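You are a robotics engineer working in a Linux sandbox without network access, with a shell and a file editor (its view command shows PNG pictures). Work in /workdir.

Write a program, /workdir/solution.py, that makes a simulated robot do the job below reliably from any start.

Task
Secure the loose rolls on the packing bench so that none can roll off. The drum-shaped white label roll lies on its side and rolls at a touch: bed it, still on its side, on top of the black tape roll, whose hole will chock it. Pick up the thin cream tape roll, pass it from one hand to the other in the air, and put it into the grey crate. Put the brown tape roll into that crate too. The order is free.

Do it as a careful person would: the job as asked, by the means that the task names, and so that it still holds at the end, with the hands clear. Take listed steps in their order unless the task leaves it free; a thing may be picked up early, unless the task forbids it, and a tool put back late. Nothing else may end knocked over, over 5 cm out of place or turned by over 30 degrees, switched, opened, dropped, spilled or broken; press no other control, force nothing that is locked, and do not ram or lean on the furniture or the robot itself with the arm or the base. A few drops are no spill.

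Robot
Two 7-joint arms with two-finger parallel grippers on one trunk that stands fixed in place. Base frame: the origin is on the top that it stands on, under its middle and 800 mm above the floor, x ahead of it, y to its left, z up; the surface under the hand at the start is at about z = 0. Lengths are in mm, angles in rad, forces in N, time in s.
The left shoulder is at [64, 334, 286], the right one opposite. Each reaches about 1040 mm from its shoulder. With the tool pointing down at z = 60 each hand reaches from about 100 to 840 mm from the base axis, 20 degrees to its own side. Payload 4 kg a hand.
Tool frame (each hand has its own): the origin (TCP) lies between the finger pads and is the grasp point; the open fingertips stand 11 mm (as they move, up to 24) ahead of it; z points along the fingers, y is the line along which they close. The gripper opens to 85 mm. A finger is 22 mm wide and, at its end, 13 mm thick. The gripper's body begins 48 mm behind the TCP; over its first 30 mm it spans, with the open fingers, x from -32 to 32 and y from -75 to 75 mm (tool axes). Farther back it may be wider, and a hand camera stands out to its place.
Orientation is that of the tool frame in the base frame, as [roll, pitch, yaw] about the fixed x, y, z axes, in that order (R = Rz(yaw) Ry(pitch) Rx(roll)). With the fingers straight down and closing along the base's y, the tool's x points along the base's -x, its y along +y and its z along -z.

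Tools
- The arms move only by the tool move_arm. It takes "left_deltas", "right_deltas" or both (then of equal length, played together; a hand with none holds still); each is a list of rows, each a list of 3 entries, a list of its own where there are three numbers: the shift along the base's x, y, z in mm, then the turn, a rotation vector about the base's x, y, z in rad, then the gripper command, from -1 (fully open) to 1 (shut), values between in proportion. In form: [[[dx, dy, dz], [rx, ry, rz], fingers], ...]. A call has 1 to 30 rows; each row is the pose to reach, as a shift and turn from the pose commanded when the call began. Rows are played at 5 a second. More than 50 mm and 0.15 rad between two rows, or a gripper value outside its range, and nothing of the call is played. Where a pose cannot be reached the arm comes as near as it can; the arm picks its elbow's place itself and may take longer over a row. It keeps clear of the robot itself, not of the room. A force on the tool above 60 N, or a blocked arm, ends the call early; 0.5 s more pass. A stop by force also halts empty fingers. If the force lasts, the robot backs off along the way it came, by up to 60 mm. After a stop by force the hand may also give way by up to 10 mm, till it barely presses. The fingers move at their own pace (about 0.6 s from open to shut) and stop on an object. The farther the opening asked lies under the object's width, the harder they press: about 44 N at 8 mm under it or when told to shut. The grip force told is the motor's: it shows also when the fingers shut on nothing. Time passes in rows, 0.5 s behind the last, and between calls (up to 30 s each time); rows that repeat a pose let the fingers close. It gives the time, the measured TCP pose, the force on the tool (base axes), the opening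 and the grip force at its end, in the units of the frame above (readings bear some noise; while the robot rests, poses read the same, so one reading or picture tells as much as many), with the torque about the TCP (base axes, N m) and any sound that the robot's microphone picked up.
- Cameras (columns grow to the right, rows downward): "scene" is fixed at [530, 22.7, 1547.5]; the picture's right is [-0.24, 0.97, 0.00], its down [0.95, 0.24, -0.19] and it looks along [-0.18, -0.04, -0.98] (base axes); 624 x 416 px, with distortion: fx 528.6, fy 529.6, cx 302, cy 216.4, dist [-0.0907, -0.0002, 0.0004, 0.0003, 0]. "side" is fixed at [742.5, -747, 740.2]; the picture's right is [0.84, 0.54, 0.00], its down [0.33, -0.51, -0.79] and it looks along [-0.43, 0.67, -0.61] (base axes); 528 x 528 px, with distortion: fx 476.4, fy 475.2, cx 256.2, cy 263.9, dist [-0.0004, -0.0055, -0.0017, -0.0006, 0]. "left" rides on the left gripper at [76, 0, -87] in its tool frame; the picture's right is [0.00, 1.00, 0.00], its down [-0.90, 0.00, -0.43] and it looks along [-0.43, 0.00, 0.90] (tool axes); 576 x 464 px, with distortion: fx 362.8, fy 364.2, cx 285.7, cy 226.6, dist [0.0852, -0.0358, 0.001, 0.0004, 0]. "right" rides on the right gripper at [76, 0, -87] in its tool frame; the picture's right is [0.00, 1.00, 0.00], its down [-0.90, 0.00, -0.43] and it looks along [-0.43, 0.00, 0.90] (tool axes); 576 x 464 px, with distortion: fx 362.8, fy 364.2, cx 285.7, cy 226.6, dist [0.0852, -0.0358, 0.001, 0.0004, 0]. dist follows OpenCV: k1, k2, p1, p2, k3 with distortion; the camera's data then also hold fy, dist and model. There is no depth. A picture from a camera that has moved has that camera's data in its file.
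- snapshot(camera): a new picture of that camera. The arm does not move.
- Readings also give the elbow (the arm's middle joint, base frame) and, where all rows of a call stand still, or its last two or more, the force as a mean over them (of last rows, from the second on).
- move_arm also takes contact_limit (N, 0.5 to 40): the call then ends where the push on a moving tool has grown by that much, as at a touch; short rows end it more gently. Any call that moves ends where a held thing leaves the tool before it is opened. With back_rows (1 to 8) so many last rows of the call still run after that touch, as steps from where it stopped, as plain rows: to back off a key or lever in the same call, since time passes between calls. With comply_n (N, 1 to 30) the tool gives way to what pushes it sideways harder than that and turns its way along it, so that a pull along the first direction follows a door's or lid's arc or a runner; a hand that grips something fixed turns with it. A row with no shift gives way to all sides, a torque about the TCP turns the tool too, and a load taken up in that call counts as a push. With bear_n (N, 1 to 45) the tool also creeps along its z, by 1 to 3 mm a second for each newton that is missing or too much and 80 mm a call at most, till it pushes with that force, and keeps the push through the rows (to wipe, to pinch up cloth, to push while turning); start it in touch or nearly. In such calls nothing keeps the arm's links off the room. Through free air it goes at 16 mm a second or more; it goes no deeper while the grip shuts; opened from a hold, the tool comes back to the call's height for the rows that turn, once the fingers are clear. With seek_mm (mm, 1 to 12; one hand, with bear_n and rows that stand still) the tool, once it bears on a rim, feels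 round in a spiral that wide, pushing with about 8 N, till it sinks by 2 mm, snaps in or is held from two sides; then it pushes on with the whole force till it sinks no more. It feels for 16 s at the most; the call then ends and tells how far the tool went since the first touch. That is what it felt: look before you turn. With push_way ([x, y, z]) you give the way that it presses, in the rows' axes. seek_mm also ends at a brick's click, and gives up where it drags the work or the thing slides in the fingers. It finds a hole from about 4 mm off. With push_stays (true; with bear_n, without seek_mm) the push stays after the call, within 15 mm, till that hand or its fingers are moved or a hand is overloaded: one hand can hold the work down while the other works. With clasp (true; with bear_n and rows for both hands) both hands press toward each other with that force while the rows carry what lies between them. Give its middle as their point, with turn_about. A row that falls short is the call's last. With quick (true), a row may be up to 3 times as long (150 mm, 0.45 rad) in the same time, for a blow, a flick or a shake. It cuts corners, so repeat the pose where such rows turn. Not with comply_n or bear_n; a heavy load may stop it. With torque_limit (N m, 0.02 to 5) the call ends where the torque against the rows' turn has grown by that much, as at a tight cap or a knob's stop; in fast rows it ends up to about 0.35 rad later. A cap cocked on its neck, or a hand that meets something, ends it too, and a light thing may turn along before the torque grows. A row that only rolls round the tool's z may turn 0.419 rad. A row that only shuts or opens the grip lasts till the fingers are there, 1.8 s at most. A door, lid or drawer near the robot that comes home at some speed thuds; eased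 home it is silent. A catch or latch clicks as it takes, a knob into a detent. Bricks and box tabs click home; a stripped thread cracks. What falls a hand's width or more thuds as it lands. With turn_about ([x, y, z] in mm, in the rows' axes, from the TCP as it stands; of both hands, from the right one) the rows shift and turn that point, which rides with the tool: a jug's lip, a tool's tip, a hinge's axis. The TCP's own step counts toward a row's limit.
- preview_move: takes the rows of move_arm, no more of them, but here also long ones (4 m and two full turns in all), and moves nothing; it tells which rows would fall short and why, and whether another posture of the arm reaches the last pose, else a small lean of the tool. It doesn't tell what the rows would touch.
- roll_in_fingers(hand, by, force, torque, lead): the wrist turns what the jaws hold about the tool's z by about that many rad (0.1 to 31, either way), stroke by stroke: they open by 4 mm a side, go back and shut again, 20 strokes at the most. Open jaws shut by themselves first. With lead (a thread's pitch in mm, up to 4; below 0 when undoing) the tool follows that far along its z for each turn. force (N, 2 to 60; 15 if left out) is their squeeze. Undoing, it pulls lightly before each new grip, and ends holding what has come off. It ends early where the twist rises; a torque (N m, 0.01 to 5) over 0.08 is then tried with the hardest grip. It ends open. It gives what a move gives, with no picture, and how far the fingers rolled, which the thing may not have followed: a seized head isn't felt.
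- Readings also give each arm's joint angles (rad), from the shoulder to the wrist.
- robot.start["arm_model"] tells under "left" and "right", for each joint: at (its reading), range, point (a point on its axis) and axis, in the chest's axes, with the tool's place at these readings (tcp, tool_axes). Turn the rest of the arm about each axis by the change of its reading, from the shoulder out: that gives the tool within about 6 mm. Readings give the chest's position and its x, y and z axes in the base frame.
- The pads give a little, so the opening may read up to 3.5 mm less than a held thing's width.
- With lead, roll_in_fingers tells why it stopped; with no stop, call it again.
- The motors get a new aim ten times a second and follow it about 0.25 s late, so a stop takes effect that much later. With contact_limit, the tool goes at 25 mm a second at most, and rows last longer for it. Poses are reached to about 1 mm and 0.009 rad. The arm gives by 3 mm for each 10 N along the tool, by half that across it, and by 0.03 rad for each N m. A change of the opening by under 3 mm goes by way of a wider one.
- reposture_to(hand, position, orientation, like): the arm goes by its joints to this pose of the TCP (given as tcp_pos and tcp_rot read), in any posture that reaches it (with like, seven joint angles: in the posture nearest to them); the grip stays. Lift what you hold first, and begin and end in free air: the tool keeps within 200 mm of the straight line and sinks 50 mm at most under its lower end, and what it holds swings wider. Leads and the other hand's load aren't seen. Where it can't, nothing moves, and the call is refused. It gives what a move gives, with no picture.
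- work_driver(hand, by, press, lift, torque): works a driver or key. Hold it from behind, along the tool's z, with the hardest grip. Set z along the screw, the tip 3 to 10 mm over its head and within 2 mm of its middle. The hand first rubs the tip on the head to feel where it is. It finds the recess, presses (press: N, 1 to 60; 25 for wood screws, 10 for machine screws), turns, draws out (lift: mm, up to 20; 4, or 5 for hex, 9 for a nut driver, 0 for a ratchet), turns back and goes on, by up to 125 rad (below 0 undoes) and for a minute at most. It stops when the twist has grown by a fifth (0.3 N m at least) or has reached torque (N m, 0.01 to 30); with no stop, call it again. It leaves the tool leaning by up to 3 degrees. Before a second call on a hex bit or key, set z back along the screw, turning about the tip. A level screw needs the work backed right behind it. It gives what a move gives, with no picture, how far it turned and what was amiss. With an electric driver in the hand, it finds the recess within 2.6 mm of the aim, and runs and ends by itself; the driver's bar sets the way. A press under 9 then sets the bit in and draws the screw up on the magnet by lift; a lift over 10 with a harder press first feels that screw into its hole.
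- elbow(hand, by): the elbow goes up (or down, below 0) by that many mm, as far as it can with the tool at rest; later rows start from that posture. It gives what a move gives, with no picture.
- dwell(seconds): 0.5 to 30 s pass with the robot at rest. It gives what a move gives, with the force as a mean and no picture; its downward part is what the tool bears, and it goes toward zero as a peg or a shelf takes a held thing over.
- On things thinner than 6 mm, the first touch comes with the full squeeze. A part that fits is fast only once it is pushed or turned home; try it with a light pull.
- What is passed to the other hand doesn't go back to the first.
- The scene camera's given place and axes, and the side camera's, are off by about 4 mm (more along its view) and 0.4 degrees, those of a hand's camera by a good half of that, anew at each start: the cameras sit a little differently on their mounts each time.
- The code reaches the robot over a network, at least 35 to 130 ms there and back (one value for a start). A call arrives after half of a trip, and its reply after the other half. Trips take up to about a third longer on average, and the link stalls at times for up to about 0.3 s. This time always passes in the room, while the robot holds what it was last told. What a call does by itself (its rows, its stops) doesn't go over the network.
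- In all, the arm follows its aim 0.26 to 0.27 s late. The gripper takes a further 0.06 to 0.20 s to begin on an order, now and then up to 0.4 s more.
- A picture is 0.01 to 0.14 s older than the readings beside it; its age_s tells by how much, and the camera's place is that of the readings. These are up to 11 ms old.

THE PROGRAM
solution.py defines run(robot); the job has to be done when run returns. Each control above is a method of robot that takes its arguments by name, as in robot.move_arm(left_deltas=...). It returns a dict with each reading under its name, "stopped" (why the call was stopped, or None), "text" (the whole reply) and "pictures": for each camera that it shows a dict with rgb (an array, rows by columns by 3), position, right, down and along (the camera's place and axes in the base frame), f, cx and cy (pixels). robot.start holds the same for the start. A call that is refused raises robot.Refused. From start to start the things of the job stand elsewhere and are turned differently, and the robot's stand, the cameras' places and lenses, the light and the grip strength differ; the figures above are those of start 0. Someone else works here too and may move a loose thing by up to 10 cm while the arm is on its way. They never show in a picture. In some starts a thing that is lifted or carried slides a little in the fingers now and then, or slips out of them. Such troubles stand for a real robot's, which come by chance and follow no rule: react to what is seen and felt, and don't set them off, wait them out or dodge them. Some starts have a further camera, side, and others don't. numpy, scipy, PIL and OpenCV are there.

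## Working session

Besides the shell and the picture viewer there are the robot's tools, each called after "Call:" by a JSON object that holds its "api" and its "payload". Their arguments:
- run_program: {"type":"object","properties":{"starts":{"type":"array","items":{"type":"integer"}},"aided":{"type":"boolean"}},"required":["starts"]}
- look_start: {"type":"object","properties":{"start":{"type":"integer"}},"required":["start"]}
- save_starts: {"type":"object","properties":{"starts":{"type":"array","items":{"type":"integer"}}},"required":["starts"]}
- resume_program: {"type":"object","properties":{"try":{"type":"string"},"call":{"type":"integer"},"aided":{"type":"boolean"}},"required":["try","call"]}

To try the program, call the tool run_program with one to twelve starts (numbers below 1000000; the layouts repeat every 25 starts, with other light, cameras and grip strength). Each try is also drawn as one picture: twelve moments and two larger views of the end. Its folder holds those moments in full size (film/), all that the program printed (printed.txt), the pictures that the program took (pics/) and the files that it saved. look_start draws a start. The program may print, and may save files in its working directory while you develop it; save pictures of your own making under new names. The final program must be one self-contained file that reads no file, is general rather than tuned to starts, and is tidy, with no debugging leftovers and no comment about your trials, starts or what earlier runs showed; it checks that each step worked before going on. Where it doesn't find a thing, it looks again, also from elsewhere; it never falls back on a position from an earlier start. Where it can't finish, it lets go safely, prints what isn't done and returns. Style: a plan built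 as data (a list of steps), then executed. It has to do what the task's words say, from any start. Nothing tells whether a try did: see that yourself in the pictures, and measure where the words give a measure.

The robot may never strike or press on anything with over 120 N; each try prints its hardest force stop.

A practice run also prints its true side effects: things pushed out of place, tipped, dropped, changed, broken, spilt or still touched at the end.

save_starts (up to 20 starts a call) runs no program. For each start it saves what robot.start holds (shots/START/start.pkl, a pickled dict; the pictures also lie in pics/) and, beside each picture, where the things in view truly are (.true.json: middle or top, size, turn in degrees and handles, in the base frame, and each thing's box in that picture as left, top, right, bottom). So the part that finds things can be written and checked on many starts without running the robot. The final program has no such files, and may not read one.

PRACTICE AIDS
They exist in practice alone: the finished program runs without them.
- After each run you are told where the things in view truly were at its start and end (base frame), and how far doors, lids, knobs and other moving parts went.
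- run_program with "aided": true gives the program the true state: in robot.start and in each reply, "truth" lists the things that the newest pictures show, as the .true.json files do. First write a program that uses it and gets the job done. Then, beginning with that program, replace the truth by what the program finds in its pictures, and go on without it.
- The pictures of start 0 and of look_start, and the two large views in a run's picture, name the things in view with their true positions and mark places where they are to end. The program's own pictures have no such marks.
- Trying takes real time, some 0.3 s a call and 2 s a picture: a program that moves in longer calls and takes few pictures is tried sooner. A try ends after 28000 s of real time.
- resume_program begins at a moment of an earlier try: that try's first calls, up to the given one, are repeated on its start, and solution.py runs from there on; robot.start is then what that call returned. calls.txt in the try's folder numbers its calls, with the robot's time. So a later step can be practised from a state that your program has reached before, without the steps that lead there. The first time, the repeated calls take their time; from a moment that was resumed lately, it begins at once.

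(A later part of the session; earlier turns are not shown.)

Call:
{"api": "run_program", "payload": {"starts": [1012,1013,1014,1015,1016,1017,1018,1019,1020,1021,1022,1023]}}

```text
start 1012: the program ran to its end; ended at 264 s after 132 calls; force stops 0; side effects: none; picture: runs/013_start1012/film.png
truly, at the start (base frame, mm): label roll middle [306.0, -75.0, 40.0], turned -158.0 degrees; duct tape middle [533.0, -165.0, 24.0], turned -170.0 degrees; masking tape middle [342.0, -262.0, 13.0], turned 111.0 degrees; weighing tote middle [400.0, 160.0, 90.0], turned 180.0 degrees; parcel tape roll middle [569.0, -356.0, 24.0], turned -160.0 degrees; right box flap middle [230.0, -528.0, 319.0], turned to 112.0 degrees (shut 0.0, open 110.0)
truly, at the end (base frame, mm): label roll middle [522.0, -167.0, 86.0], turned -165.0 degrees; duct tape middle [533.0, -165.0, 24.0], turned -170.0 degrees; masking tape middle [479.0, 162.0, 17.0], turned -37.0 degrees; weighing tote middle [400.0, 160.0, 90.0], turned 180.0 degrees; parcel tape roll middle [319.0, 191.0, 28.0], turned -91.0 degrees; right box flap middle [230.0, -528.0, 319.0], turned to 112.0 degrees (shut 0.0, open 110.0); front box flap middle [423.0, -710.0, 316.0], turned to 108.0 degrees (shut 0.0, open 110.0)
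truly, parts that move: right box flap turns from 0 (shut) to 110 (open) degrees: 112 at the start, 112 to 112 on the way, 112 at the end; front box flap turns from 0 (shut) to 110 (open) degrees: 108 at the start, 108 to 108 on the way, 108 at the end
  setback: the cream tape roll has moved
all done

start 1013: the program ran to its end; ended at 287 s after 140 calls; force stops 0; side effects: none; picture: runs/013_start1013/film.png
truly, at the start (base frame, mm): label roll middle [194.0, -189.0, 40.0], turned 98.0 degrees; duct tape middle [378.0, -177.0, 24.0], turned 102.0 degrees; masking tape middle [341.0, -423.0, 13.0], turned -143.0 degrees; weighing tote middle [408.0, 131.0, 90.0], turned -168.0 degrees; parcel tape roll middle [601.0, -355.0, 24.0], turned -136.0 degrees; right box flap middle [230.0, -528.0, 319.0], turned to 112.0 degrees (shut 0.0, open 110.0); front box flap middle [424.0, -710.0, 316.0], turned to 108.0 degrees (shut 0.0, open 110.0); cardboard offcut middle [480.0, -487.0, 2.0], turned 130.0 degrees
truly, at the end (base frame, mm): label roll middle [372.0, -165.0, 85.0], turned 121.0 degrees; duct tape middle [378.0, -177.0, 24.0], turned 102.0 degrees; masking tape middle [328.0, 114.0, 17.0], turned 69.0 degrees; weighing tote middle [408.0, 131.0, 90.0], turned -168.0 degrees; parcel tape roll middle [478.0, 177.0, 28.0], turned -115.0 degrees; right box flap middle [230.0, -528.0, 319.0], turned to 112.0 degrees (shut 0.0, open 110.0); front box flap middle [424.0, -710.0, 316.0], turned to 108.0 degrees (shut 0.0, open 110.0)
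truly, parts that move: right box flap turns from 0 (shut) to 110 (open) degrees: 112 at the start, 112 to 112 on the way, 112 at the end; front box flap turns from 0 (shut) to 110 (open) degrees: 108 at the start, 108 to 108 on the way, 108 at the end
  setback: the label roll is not where it was seen
all done

start 1014: the program ran to its end; ended at 512 s after 168 calls; force stops 0; side effects: none; picture: runs/013_start1014/film.png
truly, at the start (base frame, mm): label roll middle [258.0, -144.0, 40.0], turned -50.0 degrees; duct tape middle [515.0, -101.0, 24.0], turned 84.0 degrees; masking tape middle [347.0, -397.0, 13.0], turned -76.0 degrees; weighing tote middle [365.0, 136.0, 90.0], turned -3.0 degrees; parcel tape roll middle [640.0, -330.0, 24.0], turned -166.0 degrees; right box flap middle [230.0, -528.0, 319.0], turned to 112.0 degrees (shut 0.0, open 110.0); front box flap middle [424.0, -710.0, 316.0], turned to 108.0 degrees (shut 0.0, open 110.0); cardboard offcut middle [480.0, -487.0, 2.0], turned 130.0 degrees
truly, at the end (base frame, mm): label roll middle [506.0, -107.0, 86.0], turned 29.0 degrees; duct tape middle [516.0, -101.0, 24.0], turned 84.0 degrees; masking tape middle [286.0, 143.0, 17.0], turned 87.0 degrees; weighing tote middle [365.0, 136.0, 90.0], turned -3.0 degrees; parcel tape roll middle [447.0, 164.0, 28.0], turned -156.0 degrees; right box flap middle [230.0, -528.0, 319.0], turned to 112.0 degrees (shut 0.0, open 110.0); front box flap middle [424.0, -710.0, 316.0], turned to 108.0 degrees (shut 0.0, open 110.0)
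truly, parts that move: right box flap turns from 0 (shut) to 110 (open) degrees: 112 at the start, 112 to 112 on the way, 112 at the end; front box flap turns from 0 (shut) to 110 (open) degrees: 108 at the start, 108 to 108 on the way, 108 at the end; back box flap turns from 0 (shut) to 110 (open) degrees: 108 at the start, 108 to 108 on the way, 108 at the end; left box flap turns from 0 (shut) to 110 (open) degrees: 112.1 at the start, 112.1 to 112.1 on the way, 112.1 at the end
  setback: the cream tape roll is not where it was seen
all done

start 1015: the program ran to its end; ended at 248 s after 127 calls; force stops 0; side effects: none; picture: runs/013_start1015/film.png
truly, at the start (base frame, mm): label roll middle [378.0, -192.0, 40.0], turned -80.0 degrees; duct tape middle [519.0, -130.0, 24.0], turned -47.0 degrees; masking tape middle [397.0, -342.0, 13.0], turned -93.0 degrees; weighing tote middle [386.0, 148.0, 90.0], turned -7.0 degrees; parcel tape roll middle [659.0, -293.0, 24.0], turned -7.0 degrees; right box flap middle [230.0, -528.0, 319.0], turned to 112.0 degrees (shut 0.0, open 110.0); front box flap middle [424.0, -710.0, 316.0], turned to 108.0 degrees (shut 0.0, open 110.0)
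truly, at the end (base frame, mm): label roll middle [516.0, -119.0, 86.0], turned -76.0 degrees; duct tape middle [519.0, -130.0, 24.0], turned -47.0 degrees; masking tape middle [306.0, 159.0, 17.0], turned 139.0 degrees; weighing tote middle [386.0, 148.0, 90.0], turned -7.0 degrees; parcel tape roll middle [469.0, 169.0, 28.0], turned -4.0 degrees; right box flap middle [230.0, -528.0, 319.0], turned to 112.0 degrees (shut 0.0, open 110.0); front box flap middle [424.0, -710.0, 316.0], turned to 108.0 degrees (shut 0.0, open 110.0)
truly, parts that move: right box flap turns from 0 (shut) to 110 (open) degrees: 112 at the start, 112 to 112 on the way, 112 at the end; front box flap turns from 0 (shut) to 110 (open) degrees: 108 at the start, 108 to 108 on the way, 108 at the end
all done

start 1016: the program ran to its end; ended at 246 s after 130 calls; force stops 0; side effects: none; picture: runs/013_start1016/film.png
truly, at the start (base frame, mm): label roll middle [216.0, -169.0, 40.0], turned 127.0 degrees; duct tape middle [522.0, -118.0, 24.0], turned 0.0 degrees; masking tape middle [338.0, -385.0, 13.0], turned -21.0 degrees; weighing tote middle [418.0, 126.0, 90.0], turned -3.0 degrees; parcel tape roll middle [563.0, -294.0, 24.0], turned 163.0 degrees; right box flap middle [230.0, -528.0, 319.0], turned to 112.0 degrees (shut 0.0, open 110.0); front box flap middle [424.0, -710.0, 316.0], turned to 108.0 degrees (shut 0.0, open 110.0)
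truly, at the end (base frame, mm): label roll middle [517.0, -108.0, 86.0], turned 120.0 degrees; duct tape middle [522.0, -118.0, 24.0], turned 0.0 degrees; masking tape middle [498.0, 122.0, 17.0], turned -28.0 degrees; weighing tote middle [418.0, 126.0, 90.0], turned -3.0 degrees; parcel tape roll middle [340.0, 160.0, 28.0], turned -133.0 degrees; right box flap middle [230.0, -528.0, 319.0], turned to 112.0 degrees (shut 0.0, open 110.0); front box flap middle [424.0, -710.0, 316.0], turned to 108.0 degrees (shut 0.0, open 110.0)
truly, parts that move: right box flap turns from 0 (shut) to 110 (open) degrees: 112 at the start, 112 to 112 on the way, 112 at the end; front box flap turns from 0 (shut) to 110 (open) degrees: 108 at the start, 108 to 108 on the way, 108 at the end
all done

start 1017: the program ran to its end; ended at 258 s after 129 calls; force stops 0; side effects: none; picture: runs/013_start1017/film.png
truly, at the start (base frame, mm): label roll middle [298.0, -180.0, 40.0], turned -22.0 degrees; duct tape middle [451.0, -145.0, 24.0], turned -125.0 degrees; masking tape middle [321.0, -334.0, 13.0], turned -45.0 degrees; weighing tote middle [400.0, 160.0, 90.0], turned -180.0 degrees; parcel tape roll middle [623.0, -337.0, 24.0], turned -167.0 degrees; right box flap middle [230.0, -528.0, 319.0], turned to 112.0 degrees (shut 0.0, open 110.0)
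truly, at the end (base frame, mm): label roll middle [441.0, -142.0, 87.0], turned -15.0 degrees; duct tape middle [451.0, -145.0, 24.0], turned -125.0 degrees; masking tape middle [480.0, 161.0, 17.0], turned -18.0 degrees; weighing tote middle [400.0, 160.0, 90.0], turned -180.0 degrees; parcel tape roll middle [321.0, 160.0, 28.0], turned -105.0 degrees; right box flap middle [230.0, -528.0, 319.0], turned to 112.0 degrees (shut 0.0, open 110.0); front box flap middle [424.0, -710.0, 316.0], turned to 108.0 degrees (shut 0.0, open 110.0)
truly, parts that move: right box flap turns from 0 (shut) to 110 (open) degrees: 112 at the start, 112 to 112 on the way, 112 at the end; front box flap turns from 0 (shut) to 110 (open) degrees: 108 at the start, 108 to 108 on the way, 108 at the end
all done

start 1018: the program ran to its end; ended at 267 s after 134 calls; force stops 0; side effects: none; picture: runs/013_start1018/film.png
truly, at the start (base frame, mm): label roll middle [289.0, -140.0, 40.0], turned 115.0 degrees; duct tape middle [526.0, -114.0, 24.0], turned -76.0 degrees; masking tape middle [368.0, -287.0, 13.0], turned -98.0 degrees; weighing tote middle [408.0, 141.0, 90.0], turned 3.0 degrees; parcel tape roll middle [669.0, -339.0, 24.0], turned -74.0 degrees; right box flap middle [230.0, -528.0, 319.0], turned to 112.0 degrees (shut 0.0, open 110.0)
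truly, at the end (base frame, mm): label roll middle [521.0, -105.0, 87.0], turned 120.0 degrees; duct tape middle [526.0, -114.0, 24.0], turned -76.0 degrees; masking tape middle [489.0, 145.0, 17.0], turned 63.0 degrees; weighing tote middle [408.0, 141.0, 90.0], turned 3.0 degrees; parcel tape roll middle [329.0, 167.0, 28.0], turned 10.0 degrees; right box flap middle [230.0, -528.0, 319.0], turned to 112.0 degrees (shut 0.0, open 110.0); front box flap middle [423.0, -710.0, 316.0], turned to 108.0 degrees (shut 0.0, open 110.0)
truly, parts that move: right box flap turns from 0 (shut) to 110 (open) degrees: 112 at the start, 112 to 112 on the way, 112 at the end; front box flap turns from 0 (shut) to 110 (open) degrees: 108 at the start, 108 to 108 on the way, 108 at the end
  setback: the cream tape roll has moved
all done

start 1019: the program ran to its end; ended at 259 s after 127 calls; force stops 0; side effects: none; picture: runs/013_start1019/film.png
truly, at the start (base frame, mm): label roll middle [300.0, -168.0, 40.0], turned -140.0 degrees; duct tape middle [478.0, -156.0, 24.0], turned 167.0 degrees; masking tape middle [460.0, -328.0, 13.0], turned 59.0 degrees; weighing tote middle [526.0, 134.0, 90.0], turned 6.0 degrees; parcel tape roll middle [651.0, -257.0, 24.0], turned 119.0 degrees; right box flap middle [230.0, -528.0, 319.0], turned to 112.0 degrees (shut 0.0, open 110.0)
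truly, at the end (base frame, mm): label roll middle [470.0, -163.0, 86.0], turned -134.0 degrees; duct tape middle [478.0, -156.0, 24.0], turned 167.0 degrees; masking tape middle [443.0, 126.0, 17.0], turned 9.0 degrees; weighing tote middle [526.0, 134.0, 90.0], turned 6.0 degrees; parcel tape roll middle [602.0, 143.0, 28.0], turned 122.0 degrees; right box flap middle [230.0, -528.0, 319.0], turned to 112.0 degrees (shut 0.0, open 110.0); front box flap middle [424.0, -710.0, 316.0], turned to 108.0 degrees (shut 0.0, open 110.0)
truly, parts that move: right box flap turns from 0 (shut) to 110 (open) degrees: 112 at the start, 112 to 112 on the way, 112 at the end; front box flap turns from 0 (shut) to 110 (open) degrees: 108 at the start, 108 to 108 on the way, 108 at the end
all done

start 1020: the program ran to its end; ended at 295 s after 154 calls; force stops 0; side effects: none; picture: runs/013_start1020/film.png
truly, at the start (base frame, mm): label roll middle [198.0, -79.0, 40.0], turned 80.0 degrees; duct tape middle [430.0, -144.0, 24.0], turned 74.0 degrees; masking tape middle [317.0, -357.0, 13.0], turned -43.0 degrees; weighing tote middle [400.0, 160.0, 90.0], turned -180.0 degrees; parcel tape roll middle [520.0, -371.0, 24.0], turned -50.0 degrees; right box flap middle [230.0, -528.0, 319.0], turned to 112.0 degrees (shut 0.0, open 110.0); front box flap middle [424.0, -710.0, 316.0], turned to 108.0 degrees (shut 0.0, open 110.0)
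truly, at the end (base frame, mm): label roll middle [433.0, -134.0, 86.0], turned 75.0 degrees; duct tape middle [430.0, -144.0, 24.0], turned 74.0 degrees; masking tape middle [479.0, 161.0, 17.0], turned -19.0 degrees; weighing tote middle [400.0, 160.0, 90.0], turned -180.0 degrees; parcel tape roll middle [320.0, 191.0, 28.0], turned 18.0 degrees; right box flap middle [230.0, -528.0, 319.0], turned to 112.0 degrees (shut 0.0, open 110.0); front box flap middle [424.0, -710.0, 316.0], turned to 108.0 degrees (shut 0.0, open 110.0)
truly, parts that move: right box flap turns from 0 (shut) to 110 (open) degrees: 112 at the start, 112 to 112 on the way, 112 at the end; front box flap turns from 0 (shut) to 110 (open) degrees: 108 at the start, 108 to 108 on the way, 108 at the end; back box flap turns from 0 (shut) to 110 (open) degrees: 108 at the start, 108 to 108 on the way, 108 at the end
  setback: the cream tape roll slipped out of the right hand
all done

start 1021: the program ran to its end; ended at 251 s after 129 calls; force stops 0; side effects: none; picture: runs/013_start1021/film.png
truly, at the start (base frame, mm): label roll middle [275.0, -118.0, 40.0], turned 163.0 degrees; duct tape middle [539.0, -216.0, 24.0], turned -93.0 degrees; masking tape middle [303.0, -254.0, 13.0], turned -22.0 degrees; weighing tote middle [400.0, 160.0, 90.0], turned -180.0 degrees; parcel tape roll middle [581.0, -383.0, 24.0], turned 172.0 degrees; right box flap middle [230.0, -528.0, 319.0], turned to 112.0 degrees (shut 0.0, open 110.0); front box flap middle [424.0, -710.0, 316.0], turned to 108.0 degrees (shut 0.0, open 110.0)
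truly, at the end (base frame, mm): label roll middle [529.0, -213.0, 86.0], turned 165.0 degrees; duct tape middle [539.0, -216.0, 24.0], turned -93.0 degrees; masking tape middle [480.0, 161.0, 17.0], turned -48.0 degrees; weighing tote middle [400.0, 160.0, 90.0], turned -180.0 degrees; parcel tape roll middle [319.0, 160.0, 28.0], turned -131.0 degrees; right box flap middle [230.0, -528.0, 319.0], turned to 112.0 degrees (shut 0.0, open 110.0); front box flap middle [424.0, -710.0, 316.0], turned to 108.0 degrees (shut 0.0, open 110.0)
truly, parts that move: right box flap turns from 0 (shut) to 110 (open) degrees: 112 at the start, 112 to 112 on the way, 112 at the end; front box flap turns from 0 (shut) to 110 (open) degrees: 108 at the start, 108 to 108 on the way, 108 at the end
all done

start 1022: the program ran to its end; ended at 254 s after 132 calls; force stops 0; side effects: none; picture: runs/013_start1022/film.png
truly, at the start (base frame, mm): label roll middle [230.0, -237.0, 40.0], turned 98.0 degrees; duct tape middle [511.0, -129.0, 24.0], turned 173.0 degrees; masking tape middle [318.0, -414.0, 13.0], turned 72.0 degrees; weighing tote middle [400.0, 160.0, 90.0], turned -180.0 degrees; parcel tape roll middle [536.0, -351.0, 24.0], turned 168.0 degrees; right box flap middle [230.0, -528.0, 319.0], turned to 112.0 degrees (shut 0.0, open 110.0)
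truly, at the end (base frame, mm): label roll middle [507.0, -119.0, 87.0], turned 105.0 degrees; duct tape middle [511.0, -129.0, 24.0], turned 173.0 degrees; masking tape middle [483.0, 162.0, 17.0], turned -60.0 degrees; weighing tote middle [400.0, 160.0, 90.0], turned -180.0 degrees; parcel tape roll middle [322.0, 192.0, 28.0], turned -112.0 degrees; right box flap middle [230.0, -528.0, 319.0], turned to 112.0 degrees (shut 0.0, open 110.0); front box flap middle [424.0, -710.0, 316.0], turned to 108.0 degrees (shut 0.0, open 110.0)
truly, parts that move: right box flap turns from 0 (shut) to 110 (open) degrees: 112 at the start, 112 to 112 on the way, 112 at the end; front box flap turns from 0 (shut) to 110 (open) degrees: 108 at the start, 108 to 108 on the way, 108 at the end
  setback: the label roll has moved
all done

start 1023: the program ran to its end; ended at 242 s after 127 calls; force stops 0; side effects: none; picture: runs/013_start1023/film.png
truly, at the start (base frame, mm): label roll middle [214.0, -189.0, 40.0], turned 105.0 degrees; duct tape middle [532.0, -160.0, 24.0], turned 48.0 degrees; masking tape middle [363.0, -262.0, 13.0], turned 81.0 degrees; weighing tote middle [400.0, 128.0, 90.0], turned -172.0 degrees; parcel tape roll middle [605.0, -367.0, 24.0], turned 81.0 degrees; right box flap middle [230.0, -528.0, 319.0], turned to 112.0 degrees (shut 0.0, open 110.0)
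truly, at the end (base frame, mm): label roll middle [530.0, -149.0, 86.0], turned 105.0 degrees; duct tape middle [532.0, -160.0, 24.0], turned 48.0 degrees; masking tape middle [320.0, 118.0, 17.0], turned -18.0 degrees; weighing tote middle [400.0, 128.0, 90.0], turned -172.0 degrees; parcel tape roll middle [479.0, 140.0, 28.0], turned 87.0 degrees; right box flap middle [230.0, -528.0, 319.0], turned to 112.0 degrees (shut 0.0, open 110.0); front box flap middle [424.0, -710.0, 316.0], turned to 108.0 degrees (shut 0.0, open 110.0)
truly, parts that move: right box flap turns from 0 (shut) to 110 (open) degrees: 112 at the start, 112 to 112 on the way, 112 at the end; front box flap turns from 0 (shut) to 110 (open) degrees: 108 at the start, 108 to 108 on the way, 108 at the end
all done
```

```bash
cd /workdir/dev && wc -l p*.py lib.py && cat build.sh && cat p1_geometry.py
```

```text
   241 p1_geometry.py
   327 p2_vision.py
   123 p3_arm.py
   266 p4_cell.py
   200 p5_look.py
   428 p6_job.py
    63 probe.py
  1585 lib.py
  3233 total
#!/bin/bash
cd /workdir/dev; cat p1_*.py p2_*.py p3_*.py p4_*.py p5_*.py p6_*.py > lib.py
if [ "$1" = clean ]; then cp lib.py ../solution.py; else cat lib.py probe.py $1 > ../solution.py; fi
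python3 -c "import ast;ast.parse(open('/workdir/solution.py').read())" && wc -l ../solution.py
"""Secures the loose rolls on the packing bench.

The cream tape roll is picked up, passed to the other hand and set down in the crate, the brown
roll follows it, and the label roll is bedded on the black roll.  Things are found by fitting
their outlines to camera pictures; moves are planned on a model of the arms and of what was seen.
Lengths are in mm and angles in rad; a pose is a 4 x 4 matrix in the base frame.
"""
from contextlib import suppress
from copy import copy
from dataclasses import dataclass, replace
from itertools import chain, product
from typing import Callable

import cv2
import numpy as np
from scipy.spatial.distance import cdist
from scipy.spatial.transform import Rotation

# ---------------------------------------------------------------------------- geometry

X, Y, UP = np.eye(3)
TURN = 2 * np.pi
DEG = np.pi / 180


def unit(v):
    return v / np.maximum(np.linalg.norm(v, axis=-1, keepdims=True), 1e-9)


def dot(a, b):
    return (a * b).sum(-1)


def rotation(vector):
    return cv2.Rodrigues(np.asarray(vector, float))[0]


def rotvec(matrix):
    return Rotation.from_matrix(matrix).as_rotvec()


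def roll_pitch_yaw(axes):
    yaw = np.arctan2(axes[1, 0], axes[0, 0])
    rest = rotation(-yaw * UP) @ axes
    return np.array([np.arctan2(-rest[1, 2], rest[1, 1]), np.arctan2(-rest[2, 0], rest[0, 0]), yaw])


def across(axis):
    """Two unit vectors square to an axis, or to each of many; the first is horizontal."""
    first = unit(np.cross(axis, UP) + np.where(np.abs(axis[..., 2:]) > 0.9999, X, 0.0))
    second = unit(np.cross(axis, first))
    return np.cross(second, axis), second


def heading(angle):
    return np.stack([np.cos(angle), np.sin(angle), np.zeros_like(angle)], -1)


def circle(centre, axis, radius, count):
    first, second = across(axis)
    angles = np.arange(count)[:, None] * TURN / count
    return centre + radius * (np.cos(angles) * first + np.sin(angles) * second)


def aligning(a, b):
    """The least rotation that takes unit vector a to unit vector b."""
    normal = np.cross(a, b)
    axis = unit(normal) if np.linalg.norm(normal) > 1e-6 else across(a)[0]
    return rotation(axis * np.arctan2(np.linalg.norm(normal), a @ b))


def make_pose(position, axes):
    pose = np.eye(4)
    pose[:3, :3], pose[:3, 3] = axes, position
    return pose


def tool_pose(position, closing, pointing):
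    return make_pose(position, np.column_stack([np.cross(closing, pointing), closing, pointing]))


def shifted(pose, shift):
    return make_pose(pose[:3, 3] + shift, pose[:3, :3])


def backed(pose, distance):
    """The pose drawn back along its fingers."""
    return shifted(pose, -distance * pose[:3, 2])


def transform(pose, points):
    return points @ pose[:3, :3].T + pose[:3, 3]


def gap(a, b):
    """Distance and angle between two poses."""
    cosine = (np.sum(a[:3, :3] * b[:3, :3]) - 1) / 2
    return np.linalg.norm(a[:3, 3] - b[:3, 3]), np.arccos(np.clip(cosine, -1, 1))


def close(a, b, distance, angle):
    return bool(np.all(np.array(gap(a, b)) <= (distance, angle)))


def between(a, b, step, spin=0.0):
    """Poses after a up to b on a straight line, with an extra turn about the vertical."""
    shift, turn = b[:3, 3] - a[:3, 3], rotvec(b[:3, :3] @ a[:3, :3].T)
    count = max(np.linalg.norm(shift) / step, np.linalg.norm(turn + spin * UP) / 0.09, 1)
    parts = np.linspace(0, 1, int(np.ceil(count)) + 1)[1:]
    return [make_pose(a[:3, 3] + s * shift, rotation(s * spin * UP) @ rotation(s * turn) @ a[:3, :3])
            for s in parts]


def through(corners, step=30.0):
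    """Poses after the first corner on straight lines through the others."""
    return [pose for a, b in zip(corners, corners[1:]) for pose in between(a, b, step)]


def corner_distance(a, b):
    """Signed distance to the solid in which both signed distances are negative."""
    return np.hypot(np.maximum(a, 0), np.maximum(b, 0)) + np.minimum(np.maximum(a, b), 0)


# ---------------------------------------------------------------------------- the things


@dataclass(frozen=True)
class Kind:
    """A hollow cylinder: outer radius, radii of its card core and its hole, length."""
    name: str
    radius: float
    core: float
    hole: float
    length: float


CREAM = Kind("cream tape roll", 56.0, 41.2, 38.0, 25.0)
BROWN = Kind("brown tape roll", 53.0, 41.2, 38.0, 48.0)
BLACK = Kind("black tape roll", 57.5, 41.2, 38.0, 48.0)
LABEL = Kind("label roll", 40.0, 15.0, 12.7, 94.0)
KINDS = (CREAM, BROWN, BLACK, LABEL)


@dataclass(frozen=True, eq=False)
class Roll:
    kind: Kind
    centre: np.ndarray
    axis: np.ndarray
    score: float = 0.0

    def moved(self, pose):
        return replace(self, centre=transform(pose, self.centre), axis=pose[:3, :3] @ self.axis)

    def distance(self, points):
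        offset = points - self.centre
        along = offset @ self.axis
        out = np.linalg.norm(offset - along[:, None] * self.axis, axis=1)
        return corner_distance(np.maximum(out - self.kind.radius, self.kind.hole - out),
                               np.abs(along) - self.kind.length / 2)

    @property
    def tilt(self):
        """Angle of the axis from the vertical."""
        return np.arccos(min(1.0, abs(self.axis[2])))

    @property
    def drop(self):
        """Height of the centre over the lowest point."""
        return self.kind.radius * np.sin(self.tilt) + self.kind.length / 2 * np.cos(self.tilt)

    def balls(self):
        """Spheres (x, y, z, radius) that fill the roll."""
        kind = self.kind
        size = min((kind.radius - kind.hole) / 2, 12.0)
        ends = np.linspace(-1, 1, 2 + int(kind.length // 40)) * (kind.length / 2 - size)
        centres = np.concatenate([circle(self.centre + t * self.axis, self.axis, kind.radius - size, 20)
                                  for t in ends])
        return np.column_stack([centres, np.full(len(centres), size)])

    def motion_to(self, other):
        """The least rigid motion that takes this roll to the other's place."""
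        turn = aligning(self.axis, other.axis * np.sign(self.axis @ other.axis + 1e-9))
        return make_pose(other.centre - turn @ self.centre, turn)

    def near(self, other, distance, angle):
        return bool(np.linalg.norm(self.centre - other.centre) <= distance
                    and abs(self.axis @ other.axis) >= np.cos(angle))


@dataclass(frozen=True, eq=False)
class Crate:
    centre: np.ndarray
    axis: np.ndarray
    score: float = 0.0
    OUTER, INNER = (200.0, 150.0), (186.5, 137.0)
    HEIGHT, FLOOR, LIP, WALL = 180.0, 4.5, 40.0, 7.0

    def outside(self, points, half):
        """Signed horizontal distance to a rectangle with these half sizes."""
        offset = points - self.centre
        return corner_distance(np.abs(offset @ self.axis) - half[0],
                               np.abs(offset @ np.cross(UP, self.axis)) - half[1])

    def distance(self, points):
        inner, height = self.outside(points, self.INNER), points[:, 2] - self.HEIGHT
        wall = corner_distance(np.maximum(-inner, inner - self.WALL), height)
        lip = corner_distance(np.maximum(-inner, self.outside(points, self.OUTER)),
                              np.maximum(height, -height - self.LIP))
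        return np.minimum(wall, lip)

    def hides(self, eye, points):
        """Which points lie behind the crate's walls, seen from an eye above its rim."""
        parts = np.linspace(0, 1, 12)[:, None] * (self.HEIGHT - points[:, 2]) / (eye[2] - points[:, 2])
        sides = self.outside(points + parts[..., None] * (eye - points), self.INNER) < 0
        return sides.any(0) & ~sides.all(0)

    def contains(self, roll):
        return bool(self.outside(roll.centre, self.INNER) < 0 and roll.centre[2] < self.HEIGHT - 50)


class Carton:
    """The open cardboard carton: its footprint as seen, with room for its outward flaps."""
    CELL, ORIGIN, CELLS = 10.0, np.array([-200.0, -1000.0]), (120, 200)
    WALLS, FLAPS, OVERHANG = 240.0, 385.0, 62.0

    @classmethod
    def grid(cls):
        x, y = np.indices(cls.CELLS) * cls.CELL + cls.ORIGIN[:, None, None]
        return np.stack([x, y, np.zeros_like(x)], -1)

    def __init__(self, footprint):
        cells = cv2.distanceTransform((~footprint).astype(np.uint8), cv2.DIST_L2, 5)
        self.reach = np.minimum(cells, max(self.CELLS)) * self.CELL

    def distance(self, points):
        cell = np.clip(np.rint((points[:, :2] - self.ORIGIN) / self.CELL), 0, np.array(self.CELLS) - 1)
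        flat = self.reach[tuple(cell.astype(int).T)] - self.CELL / 2
        overhang = np.interp(points[:, 2], [self.WALLS, self.FLAPS], [0, self.OVERHANG])
        return corner_distance(flat - overhang, points[:, 2] - self.FLAPS)
```

```bash
cd /workdir/dev && cat p2_vision.py
```

```text
# ---------------------------------------------------------------------------- vision


def blur(image, sigma):
    return cv2.GaussianBlur(image, (0, 0), sigma)


class View:
    """One picture with its camera, its edges, and its colours relative to the bench."""

    def __init__(self, picture, balls=(), white=None, shift=0.0):
        self.rgb = np.asarray(picture["rgb"], np.float32)
        self.position = np.asarray(picture["position"], float) + shift
        self.axes = np.column_stack([picture["right"], picture["down"], picture["along"]])
        self.focal = np.array([picture["f"], picture.get("fy", picture["f"])])
        self.middle = np.array([picture["cx"], picture["cy"]])
        self.lens = np.asarray(picture.get("dist", np.zeros(5)), float)
        self.open = self._uncovered(circle(ball[:3], unit(ball[:3] - self.position), ball[3], 12)
                                    for ball in balls if (ball[:3] - self.position) @ self.axes[:, 2] > ball[3])
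        self.white = self._bench_colour() if white is None else white
        red, green, blue = np.moveaxis(np.log((blur(self.rgb, 0.7) + 4) / (self.white + 4)), -1, 0)
        self.red, self.yellow, self.light = red - green, green - blue, green
        self._sharp = self._edge_field()
        self._fields = {}

    def project(self, points):
        """Pixels of points; those beside or behind the camera fall far outside the picture."""
        local = (points - self.position) @ self.axes
        depth = np.maximum(local[..., 2], 1e-3)
        x, y = np.clip(local[..., 0] / depth, -3, 3), np.clip(local[..., 1] / depth, -3, 3)
        k1, k2, p1, p2, k3 = self.lens
        r = np.minimum(x * x + y * y, 1.5)
        radial = 1 + r * (k1 + r * (k2 + r * k3))
        return np.stack([x * radial + 2 * p1 * x * y + p2 * (r + 2 * x * x),
                         y * radial + 2 * p2 * x * y + p1 * (r + 2 * y * y)], -1) * self.focal + self.middle

    def pixel_size(self, point):
        return max((point - self.position) @ self.axes[:, 2], 60.0) / self.focal[0]

    @staticmethod
    def sample(image, pixels):
        """Bilinear readings of a map at pixels of any array shape; 0 outside the picture."""
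        flat = pixels.reshape(-1, 2).astype(np.float32)
        table = np.pad(flat, ((0, -len(flat) % 1024), (0, 0))).reshape(-1, 1024, 2)
        values = cv2.remap(image.astype(np.float32, copy=False), table, None, cv2.INTER_LINEAR)
        return values.reshape(-1, *image.shape[2:])[:len(flat)].reshape(pixels.shape[:-1] + image.shape[2:])

    def shows(self, points):
        return self.sample(self.open, self.project(points)) > 0.5

    def edges(self, sigma):
        """Edge directions as (cos, sin) of twice the normal's angle, and where the view is open."""
        sigma = 0.6 * 1.4 ** np.clip(np.rint(np.log(sigma / 0.6) / np.log(1.4)), 0, 9)
        if sigma not in self._fields:
            self._fields[sigma] = np.dstack([blur(self._sharp, sigma) * self.open[..., None], self.open])
        return self._fields[sigma]

    def past(self, roll):
        """This view less what a roll covers."""
        rims = [circle(roll.centre + end * (roll.kind.length / 2 + 1.5) * roll.axis, roll.axis, roll.kind.radius + 2, 24)
                for end in (-1, 1)]
        view = copy(self)
        view.open, view._fields = self.open * self._uncovered([np.concatenate(rims)]), {}
        return view

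    def _uncovered(self, covers):
        """1 where the picture is not covered by the hull of any of these sets of points."""
        mask = np.zeros(self.rgb.shape[:2], np.float32)
        mask[2:-2, 2:-2] = 1
        for points in covers:
            cv2.fillConvexPoly(mask, cv2.convexHull(np.rint(self.project(points)).astype(np.int32)), 0)
        return mask

    def _bench_colour(self):
        pixels = self.rgb[(self.open > 0) & (self.rgb.max(-1) < 252)]
        low, high = np.percentile(pixels[:, 1], [60, 90])
        return np.median(pixels[(pixels[:, 1] >= low) & (pixels[:, 1] <= high)], axis=0)

    def _edge_field(self):
        smooth = blur(self.rgb, 0.7)
        gx, gy = cv2.Scharr(smooth, -1, 1, 0) / 32, cv2.Scharr(smooth, -1, 0, 1) / 32
        xx, yy, xy = (gx * gx).mean(-1), (gy * gy).mean(-1), (gx * gy).mean(-1)
        slope = np.sqrt(xx + yy)
        ridge = np.maximum(slope - blur(slope, 2.0), 0)
        strength = ridge / (cv2.dilate(ridge, np.ones((3, 3), np.uint8)) + 1.2)
        return np.dstack([xx - yy, 2 * xy]) * (strength / (xx + yy + 1e-6))[..., None]


def edge_score(view, outline, sigma, needed=0.6):
    """How well each of many outlines (points, tangents, weights) lies on the picture's edges."""
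    points, tangents, weights = outline
    pixels = view.project(points)
    du, dv = np.moveaxis(view.project(points + 0.2 * tangents) - pixels, -1, 0)
    field = view.sample(view.edges(sigma), pixels)
    match = (field[..., 0] * (dv * dv - du * du) - 2 * field[..., 1] * du * dv) / (du * du + dv * dv + 1e-9)
    return dot(weights, match) / np.maximum(dot(weights, field[..., 2]), needed * weights.sum(-1) + 1e-9)


def roll_outline(kind, centres, axes, eye, count):
    """The edges of a roll that face the eye, for many placings at once."""
    axes = axes * np.where(dot(eye - centres, axes) < 0, -1, 1)[:, None]
    first, second = across(axes)
    angles = (np.arange(count) + 0.5)[:, None] * TURN / count
    out = np.cos(angles) * first[:, None] + np.sin(angles) * second[:, None]
    around = np.cos(angles) * second[:, None] - np.sin(angles) * first[:, None]
    half = (axes * kind.length / 2)[:, None]
    near, far = centres[:, None] + half, centres[:, None] - half
    height = dot(eye - near, axes[:, None])
    aside = eye - near - height[..., None] * axes[:, None]
    facing = dot(aside, out)
    face = np.clip(12 * height / np.linalg.norm(eye - near, axis=-1), 0, 1) * np.ones(count)
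    wall = (facing > kind.radius) * 1.0
    share = (kind.length / (np.maximum(height, 0) + kind.length))[..., None]
    visible = np.linalg.norm((1 - share) * kind.hole * out + share * aside, axis=-1) < kind.hole - 1
    inner = 0.7 * kind.hole / 38
    parts = [(near + kind.radius * out, around, np.maximum(face, wall)),
             (far + kind.radius * out, around, wall),
             (near + kind.core * out, around, inner * face),
             (near + kind.hole * out, around, inner * face),
             (far + kind.hole * out, around, inner * face * visible)]
    distance = np.linalg.norm(aside, axis=-1, keepdims=True)
    cosine = np.minimum(kind.radius / np.maximum(distance, 1e-6), 1)
    steps = np.linspace(-0.9, 0.9, max(2, round(count * kind.length / TURN / kind.radius)))[:, None]
    for side in (-1, 1):
        flank = cosine * unit(aside) + side * np.sqrt(1 - cosine ** 2) * np.cross(axes[:, None], unit(aside))
        line = centres[:, None] + kind.radius * flank + steps * half
        slant = np.clip(2 * (distance - kind.radius) / (np.abs(height)[..., None] + kind.length), 0, 1)
        parts.append((line, np.broadcast_to(axes[:, None], line.shape), slant[..., 0] * np.ones(len(steps))))
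    return [np.concatenate(part, axis=1) for part in zip(*parts)]


def crate_outline(centres, axes, count):
    """The outer and inner edges of the crate's rim, for many placings at once."""
    steps = np.linspace(-0.88, 0.88, count)[:, None]
    ways = axes[:, None], np.cross(UP, axes)[:, None]
    points, tangents = [], []
    for half, i, side in product((Crate.OUTER, Crate.INNER), (0, 1), (-1, 1)):
        points.append(centres[:, None] + Crate.HEIGHT * UP + side * half[i] * ways[i]
                      + steps * half[1 - i] * ways[1 - i])
        tangents.append(np.broadcast_to(ways[1 - i], points[-1].shape))
    points = np.concatenate(points, axis=1)
    return points, np.concatenate(tangents, axis=1), np.ones(points.shape[:2])


def colour_share(view, mask, points):
    """For each row of points, the share of the visible ones that lie in the mask."""
    pixels = view.project(points)
    seen = view.sample(view.open, pixels)
    return dot(view.sample(mask, pixels), seen) / np.maximum(seen.sum(-1), 0.3 * seen.shape[-1])


def roll_colour(view, kind, centres, axes):
    """From 0 to 1: whether the picture has this roll's colour at each of many placings."""
    red, yellow, light = view.red, view.yellow, view.light
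    if kind is LABEL:
        ends = (red < 0.09) & (light > -0.9) & (yellow > 0.07)
        mask, needed = ends | ((red < 0.09) & (light > -0.2)), 0.7
    elif kind is CREAM:
        ends = mask = (light > -0.6) & (red < 0.09) & (yellow > -0.12) & (yellow < 0.2)
        needed = 0.85
    elif kind is BROWN:
        ends = mask = (red > 0.15) & (yellow > 0.33)
        needed = 0.3
    else:
        ends = mask = (light < -0.42) & (red < 0.09) & (yellow < 0.13)
        needed = 0.65
    sight = view.position - centres
    axes = axes * np.where(dot(sight, axes) < 0, -1, 1)[:, None]
    first, second = across(axes)
    angles = np.arange(12)[:, None] * TURN / 12
    out = np.cos(angles) * first[:, None] + np.sin(angles) * second[:, None]
    face = (centres + axes * kind.length / 2)[:, None] + (kind.radius + kind.core) / 2 * out
    towards = unit(sight - dot(sight, axes)[:, None] * axes)[:, None]
    wall = (centres[:, None] + kind.radius * unit(towards + 0.7 * out)
            + 0.35 * kind.length * np.cos(5 * angles) * axes[:, None])
    frontal = np.clip(2 * dot(unit(sight), axes) - 0.4, 0, 1)
    share = frontal * colour_share(view, ends, face) + (1 - frontal) * colour_share(view, mask, wall)
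    return np.minimum(share / needed, 1)


def climb(score, spread, pixel, rounds=12, tries=140):
    """The offset that gives the best score, by the cross-entropy method from coarse to fine."""
    random = np.random.default_rng(0)
    spread = np.asarray(spread, float)
    mean, shape = np.zeros(len(spread)), np.eye(len(spread))
    for sigma in np.geomspace(max(0.5 * spread[:3].max() / pixel, 0.6), 0.6, rounds):
        draws = mean + random.standard_normal((tries, len(spread))) @ np.linalg.cholesky(shape).T
        draws[0] = mean
        best = draws[np.argsort(-score(draws * spread, sigma))[:tries // 8]]
        centred = best - mean
        mean, shape = best.mean(0), 0.25 * shape + 0.75 * centred.T @ centred / len(best)
    return mean * spread


def nudged(thing, offsets):
    """Centres and axes of a thing under many offsets (shift, rotation vector)."""
    return thing.centre + offsets[:, :3], Rotation.from_rotvec(offsets[:, 3:]).apply(thing.axis)


def fit_roll(view, guess, shift, lift, tip, needed=0.6):
    """The roll's best fit near a guess that may be off sideways, in height and in tilt."""
    def score(offsets, sigma):
        outline = roll_outline(guess.kind, *nudged(guess, offsets), view.position, 40)
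        return edge_score(view, outline, sigma, needed)

    pixel = view.pixel_size(guess.centre)
    swing = max(tip, 6 * DEG) if guess.tilt > 10 * DEG else tip
    offset = climb(score, [shift, shift, lift, tip, tip, swing], pixel, 16 if tip else 11)[None]
    centres, axes = nudged(guess, offset)
    return Roll(guess.kind, centres[0], axes[0], float(score(offset, 0.6)[0]))


def credibility(view, fit):
    """A fit's score, lowered if its colour is wrong or if only some of its sides lie on edges."""
    placing = fit.centre[None], fit.axis[None]
    points, tangents, weights = roll_outline(fit.kind, *placing, view.position, 72)
    pixels = view.project(points[0])
    normals = unit(view.project(points[0] + 0.2 * tangents[0]) - pixels)[:, ::-1] * [1, -1]
    normals *= np.sign(dot(normals, pixels - view.project(fit.centre)))[:, None]
    sides = weights * np.maximum(heading(np.arange(16) * TURN / 16)[:, :2] @ normals.T - 0.7, 0)
    weaker_half = np.sort(edge_score(view, (points, tangents, sides), 0.6, needed=0.2))[:8].mean()
    return float(min(fit.score, 1.7 * weaker_half) * roll_colour(view, fit.kind, *placing)[0])


def peaks(centres, scores, count, apart):
    """Indices of the best scores whose places keep a distance."""
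    scores, chosen = scores.copy(), []
    while len(chosen) < count and len(scores) and scores.max() > 0:
        chosen.append(int(scores.argmax()))
        scores[np.linalg.norm(centres - centres[chosen[-1]], axis=1) < apart] = 0
    return chosen


def best(fits):
    return max((fit for fit in fits if fit), key=lambda fit: fit.score, default=None)


def in_batches(function, *arrays, size=4000):
    return np.concatenate([function(*(a[i:i + size] for a in arrays))
                           for i in range(0, len(arrays[0]), size)] or [np.zeros(0)])


def places(middle, reach, step):
    x, y = np.meshgrid(*(np.arange(m - r, m + r + 1, step) for m, r in zip(middle, np.ones(2) * reach)))
    return np.stack([x.ravel(), y.ravel(), np.zeros(x.size)], -1)


def search_roll(view, kind, middle, reach, tilt, floor=0.0, free=False):
    """Fits, by outline and colour, of a roll that rests at about this tilt on a floor, anywhere in a region."""
    height = floor + Roll(kind, UP, np.cos(tilt) * UP + np.sin(tilt) * X).drop
    step = 4.0 if tilt == 0 else 7.0
    spots = places(middle, reach, step) + height * UP
    spots = spots[view.sample(np.ones_like(view.open), view.project(spots)) > 0.5]
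    if not len(spots):
        return []
    yaws = np.arange(0, np.pi if tilt > 85 * DEG else TURN, 12 * DEG if tilt else TURN)
    ways = np.cos(tilt) * UP + np.sin(tilt) * heading(yaws)
    centres, axes = np.repeat(spots, len(ways), axis=0), np.tile(ways, (len(spots), 1))
    colours = in_batches(lambda c, a: roll_colour(view, kind, c, a), centres, axes, size=20000)
    centres, axes, colours = (a[colours > 0.7] for a in (centres, axes, colours))
    sigma = 0.55 * step / view.pixel_size(np.median(spots, axis=0))
    scores = colours * in_batches(
        lambda c, a: edge_score(view, roll_outline(kind, c, a, view.position, 14), sigma), centres, axes)
    fits = [fit_roll(view, Roll(kind, centres[i], axes[i]), step, 8.0 if free else 2.0, 8 * DEG * free)
            for i in peaks(centres, scores, 8, 20.0)]
    return [replace(fit, score=credibility(view, fit)) for fit in fits]


def fit_crate(view, guess, shift, needed=0.6):
    def score(offsets, sigma):
        return edge_score(view, crate_outline(*nudged(guess, offsets), 20), sigma, needed)

    offset = climb(score, [shift, shift, 2, 0, 0, shift / 200], view.pixel_size(guess.centre + Crate.HEIGHT * UP))
    centres, axes = nudged(guess, offset[None])
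    return Crate(centres[0] * [1, 1, 0], axes[0], float(score(offset[None], 0.6)[0]))


def search_crate(view, middle, reach):
    """The best fit of a grey crate anywhere in a region."""
    grey = ((view.yellow < -0.02) & (view.light < -0.1)) | ((view.yellow < 0.06) & (view.light < -0.5))
    spots = places(middle, reach, 10.0)
    disc = np.concatenate([r * heading(np.arange(10) * TURN / 10) for r in (60, 125)]) + Crate.HEIGHT * UP
    spots = spots[colour_share(view, grey, spots[:, None] + disc) > 0.5]
    if not len(spots):
        return None
    ways = heading(np.arange(0, np.pi, 4 * DEG))
    centres, axes = np.repeat(spots, len(ways), axis=0), np.tile(ways, (len(spots), 1))
    sigma = 5 / view.pixel_size(np.median(spots, axis=0) + Crate.HEIGHT * UP)
    scores = in_batches(lambda c, a: edge_score(view, crate_outline(c, a, 6), sigma), centres, axes)
    fits = [fit_crate(view, Crate(centres[i], axes[i]), 6.0) for i in peaks(centres, scores, 8, 12.0)]
    return best(fits)


def find_carton(views):
    """The bench cells that look like cardboard in some view and like bare bench in none."""
    grid = Carton.grid()
    card, bare = np.zeros(Carton.CELLS, bool), np.zeros(Carton.CELLS, bool)
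    for view in views:
        pixels = view.project(grid)
        card |= view.sample(view.open * (view.red > 0.12) * (view.yellow > 0.12), pixels) > 0.5
        bare |= view.sample(view.open * (view.red < 0.06) * (view.light > -0.3), pixels) > 0.5
    solid = cv2.morphologyEx((card & ~bare).astype(np.uint8), cv2.MORPH_CLOSE, np.ones((3, 3), np.uint8))
    _, blobs, stats, _ = cv2.connectedComponentsWithStats(
        cv2.morphologyEx(solid, cv2.MORPH_OPEN, np.ones((3, 3), np.uint8)))
    large = np.flatnonzero(stats[1:, cv2.CC_STAT_AREA] * Carton.CELL ** 2 > 200 ** 2) + 1
    return Carton(np.isin(blobs, large))


def camera_offset(view, pose, opening):
    """How far a hand camera sits from its given place (tool axes), told by the open pads in its picture."""
    half, points, tangents = opening / 2, [], []
    for side in (-1, 1):
        for start, end in (((-11, half, -22), (-11, half, 4)), ((11, half + 7.2, -10), (11, half + 7.2, 7)),
                           ((-6, half, 11), (6, half, 11)), ((11, half + 1, -26.5), (11, half + 6, -26.5))):
            start, end = np.array([start, end]) * [1, side, 1]
            points.append(np.linspace(start, end, 12))
            tangents.append(np.tile(unit(end - start), (12, 1)))
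    points, tangents = np.concatenate(points), np.concatenate(tangents) @ pose[:3, :3].T

    def score(offsets, sigma):
        seen = transform(pose, points - offsets[:, None])
        return edge_score(view, (seen, tangents, np.ones(seen.shape[:2])), sigma)

    offset = climb(score, [3.0, 3.0, 3.0], 0.25, rounds=18, tries=240)
    return offset, float(score(offset[None], 0.6)[0])
```

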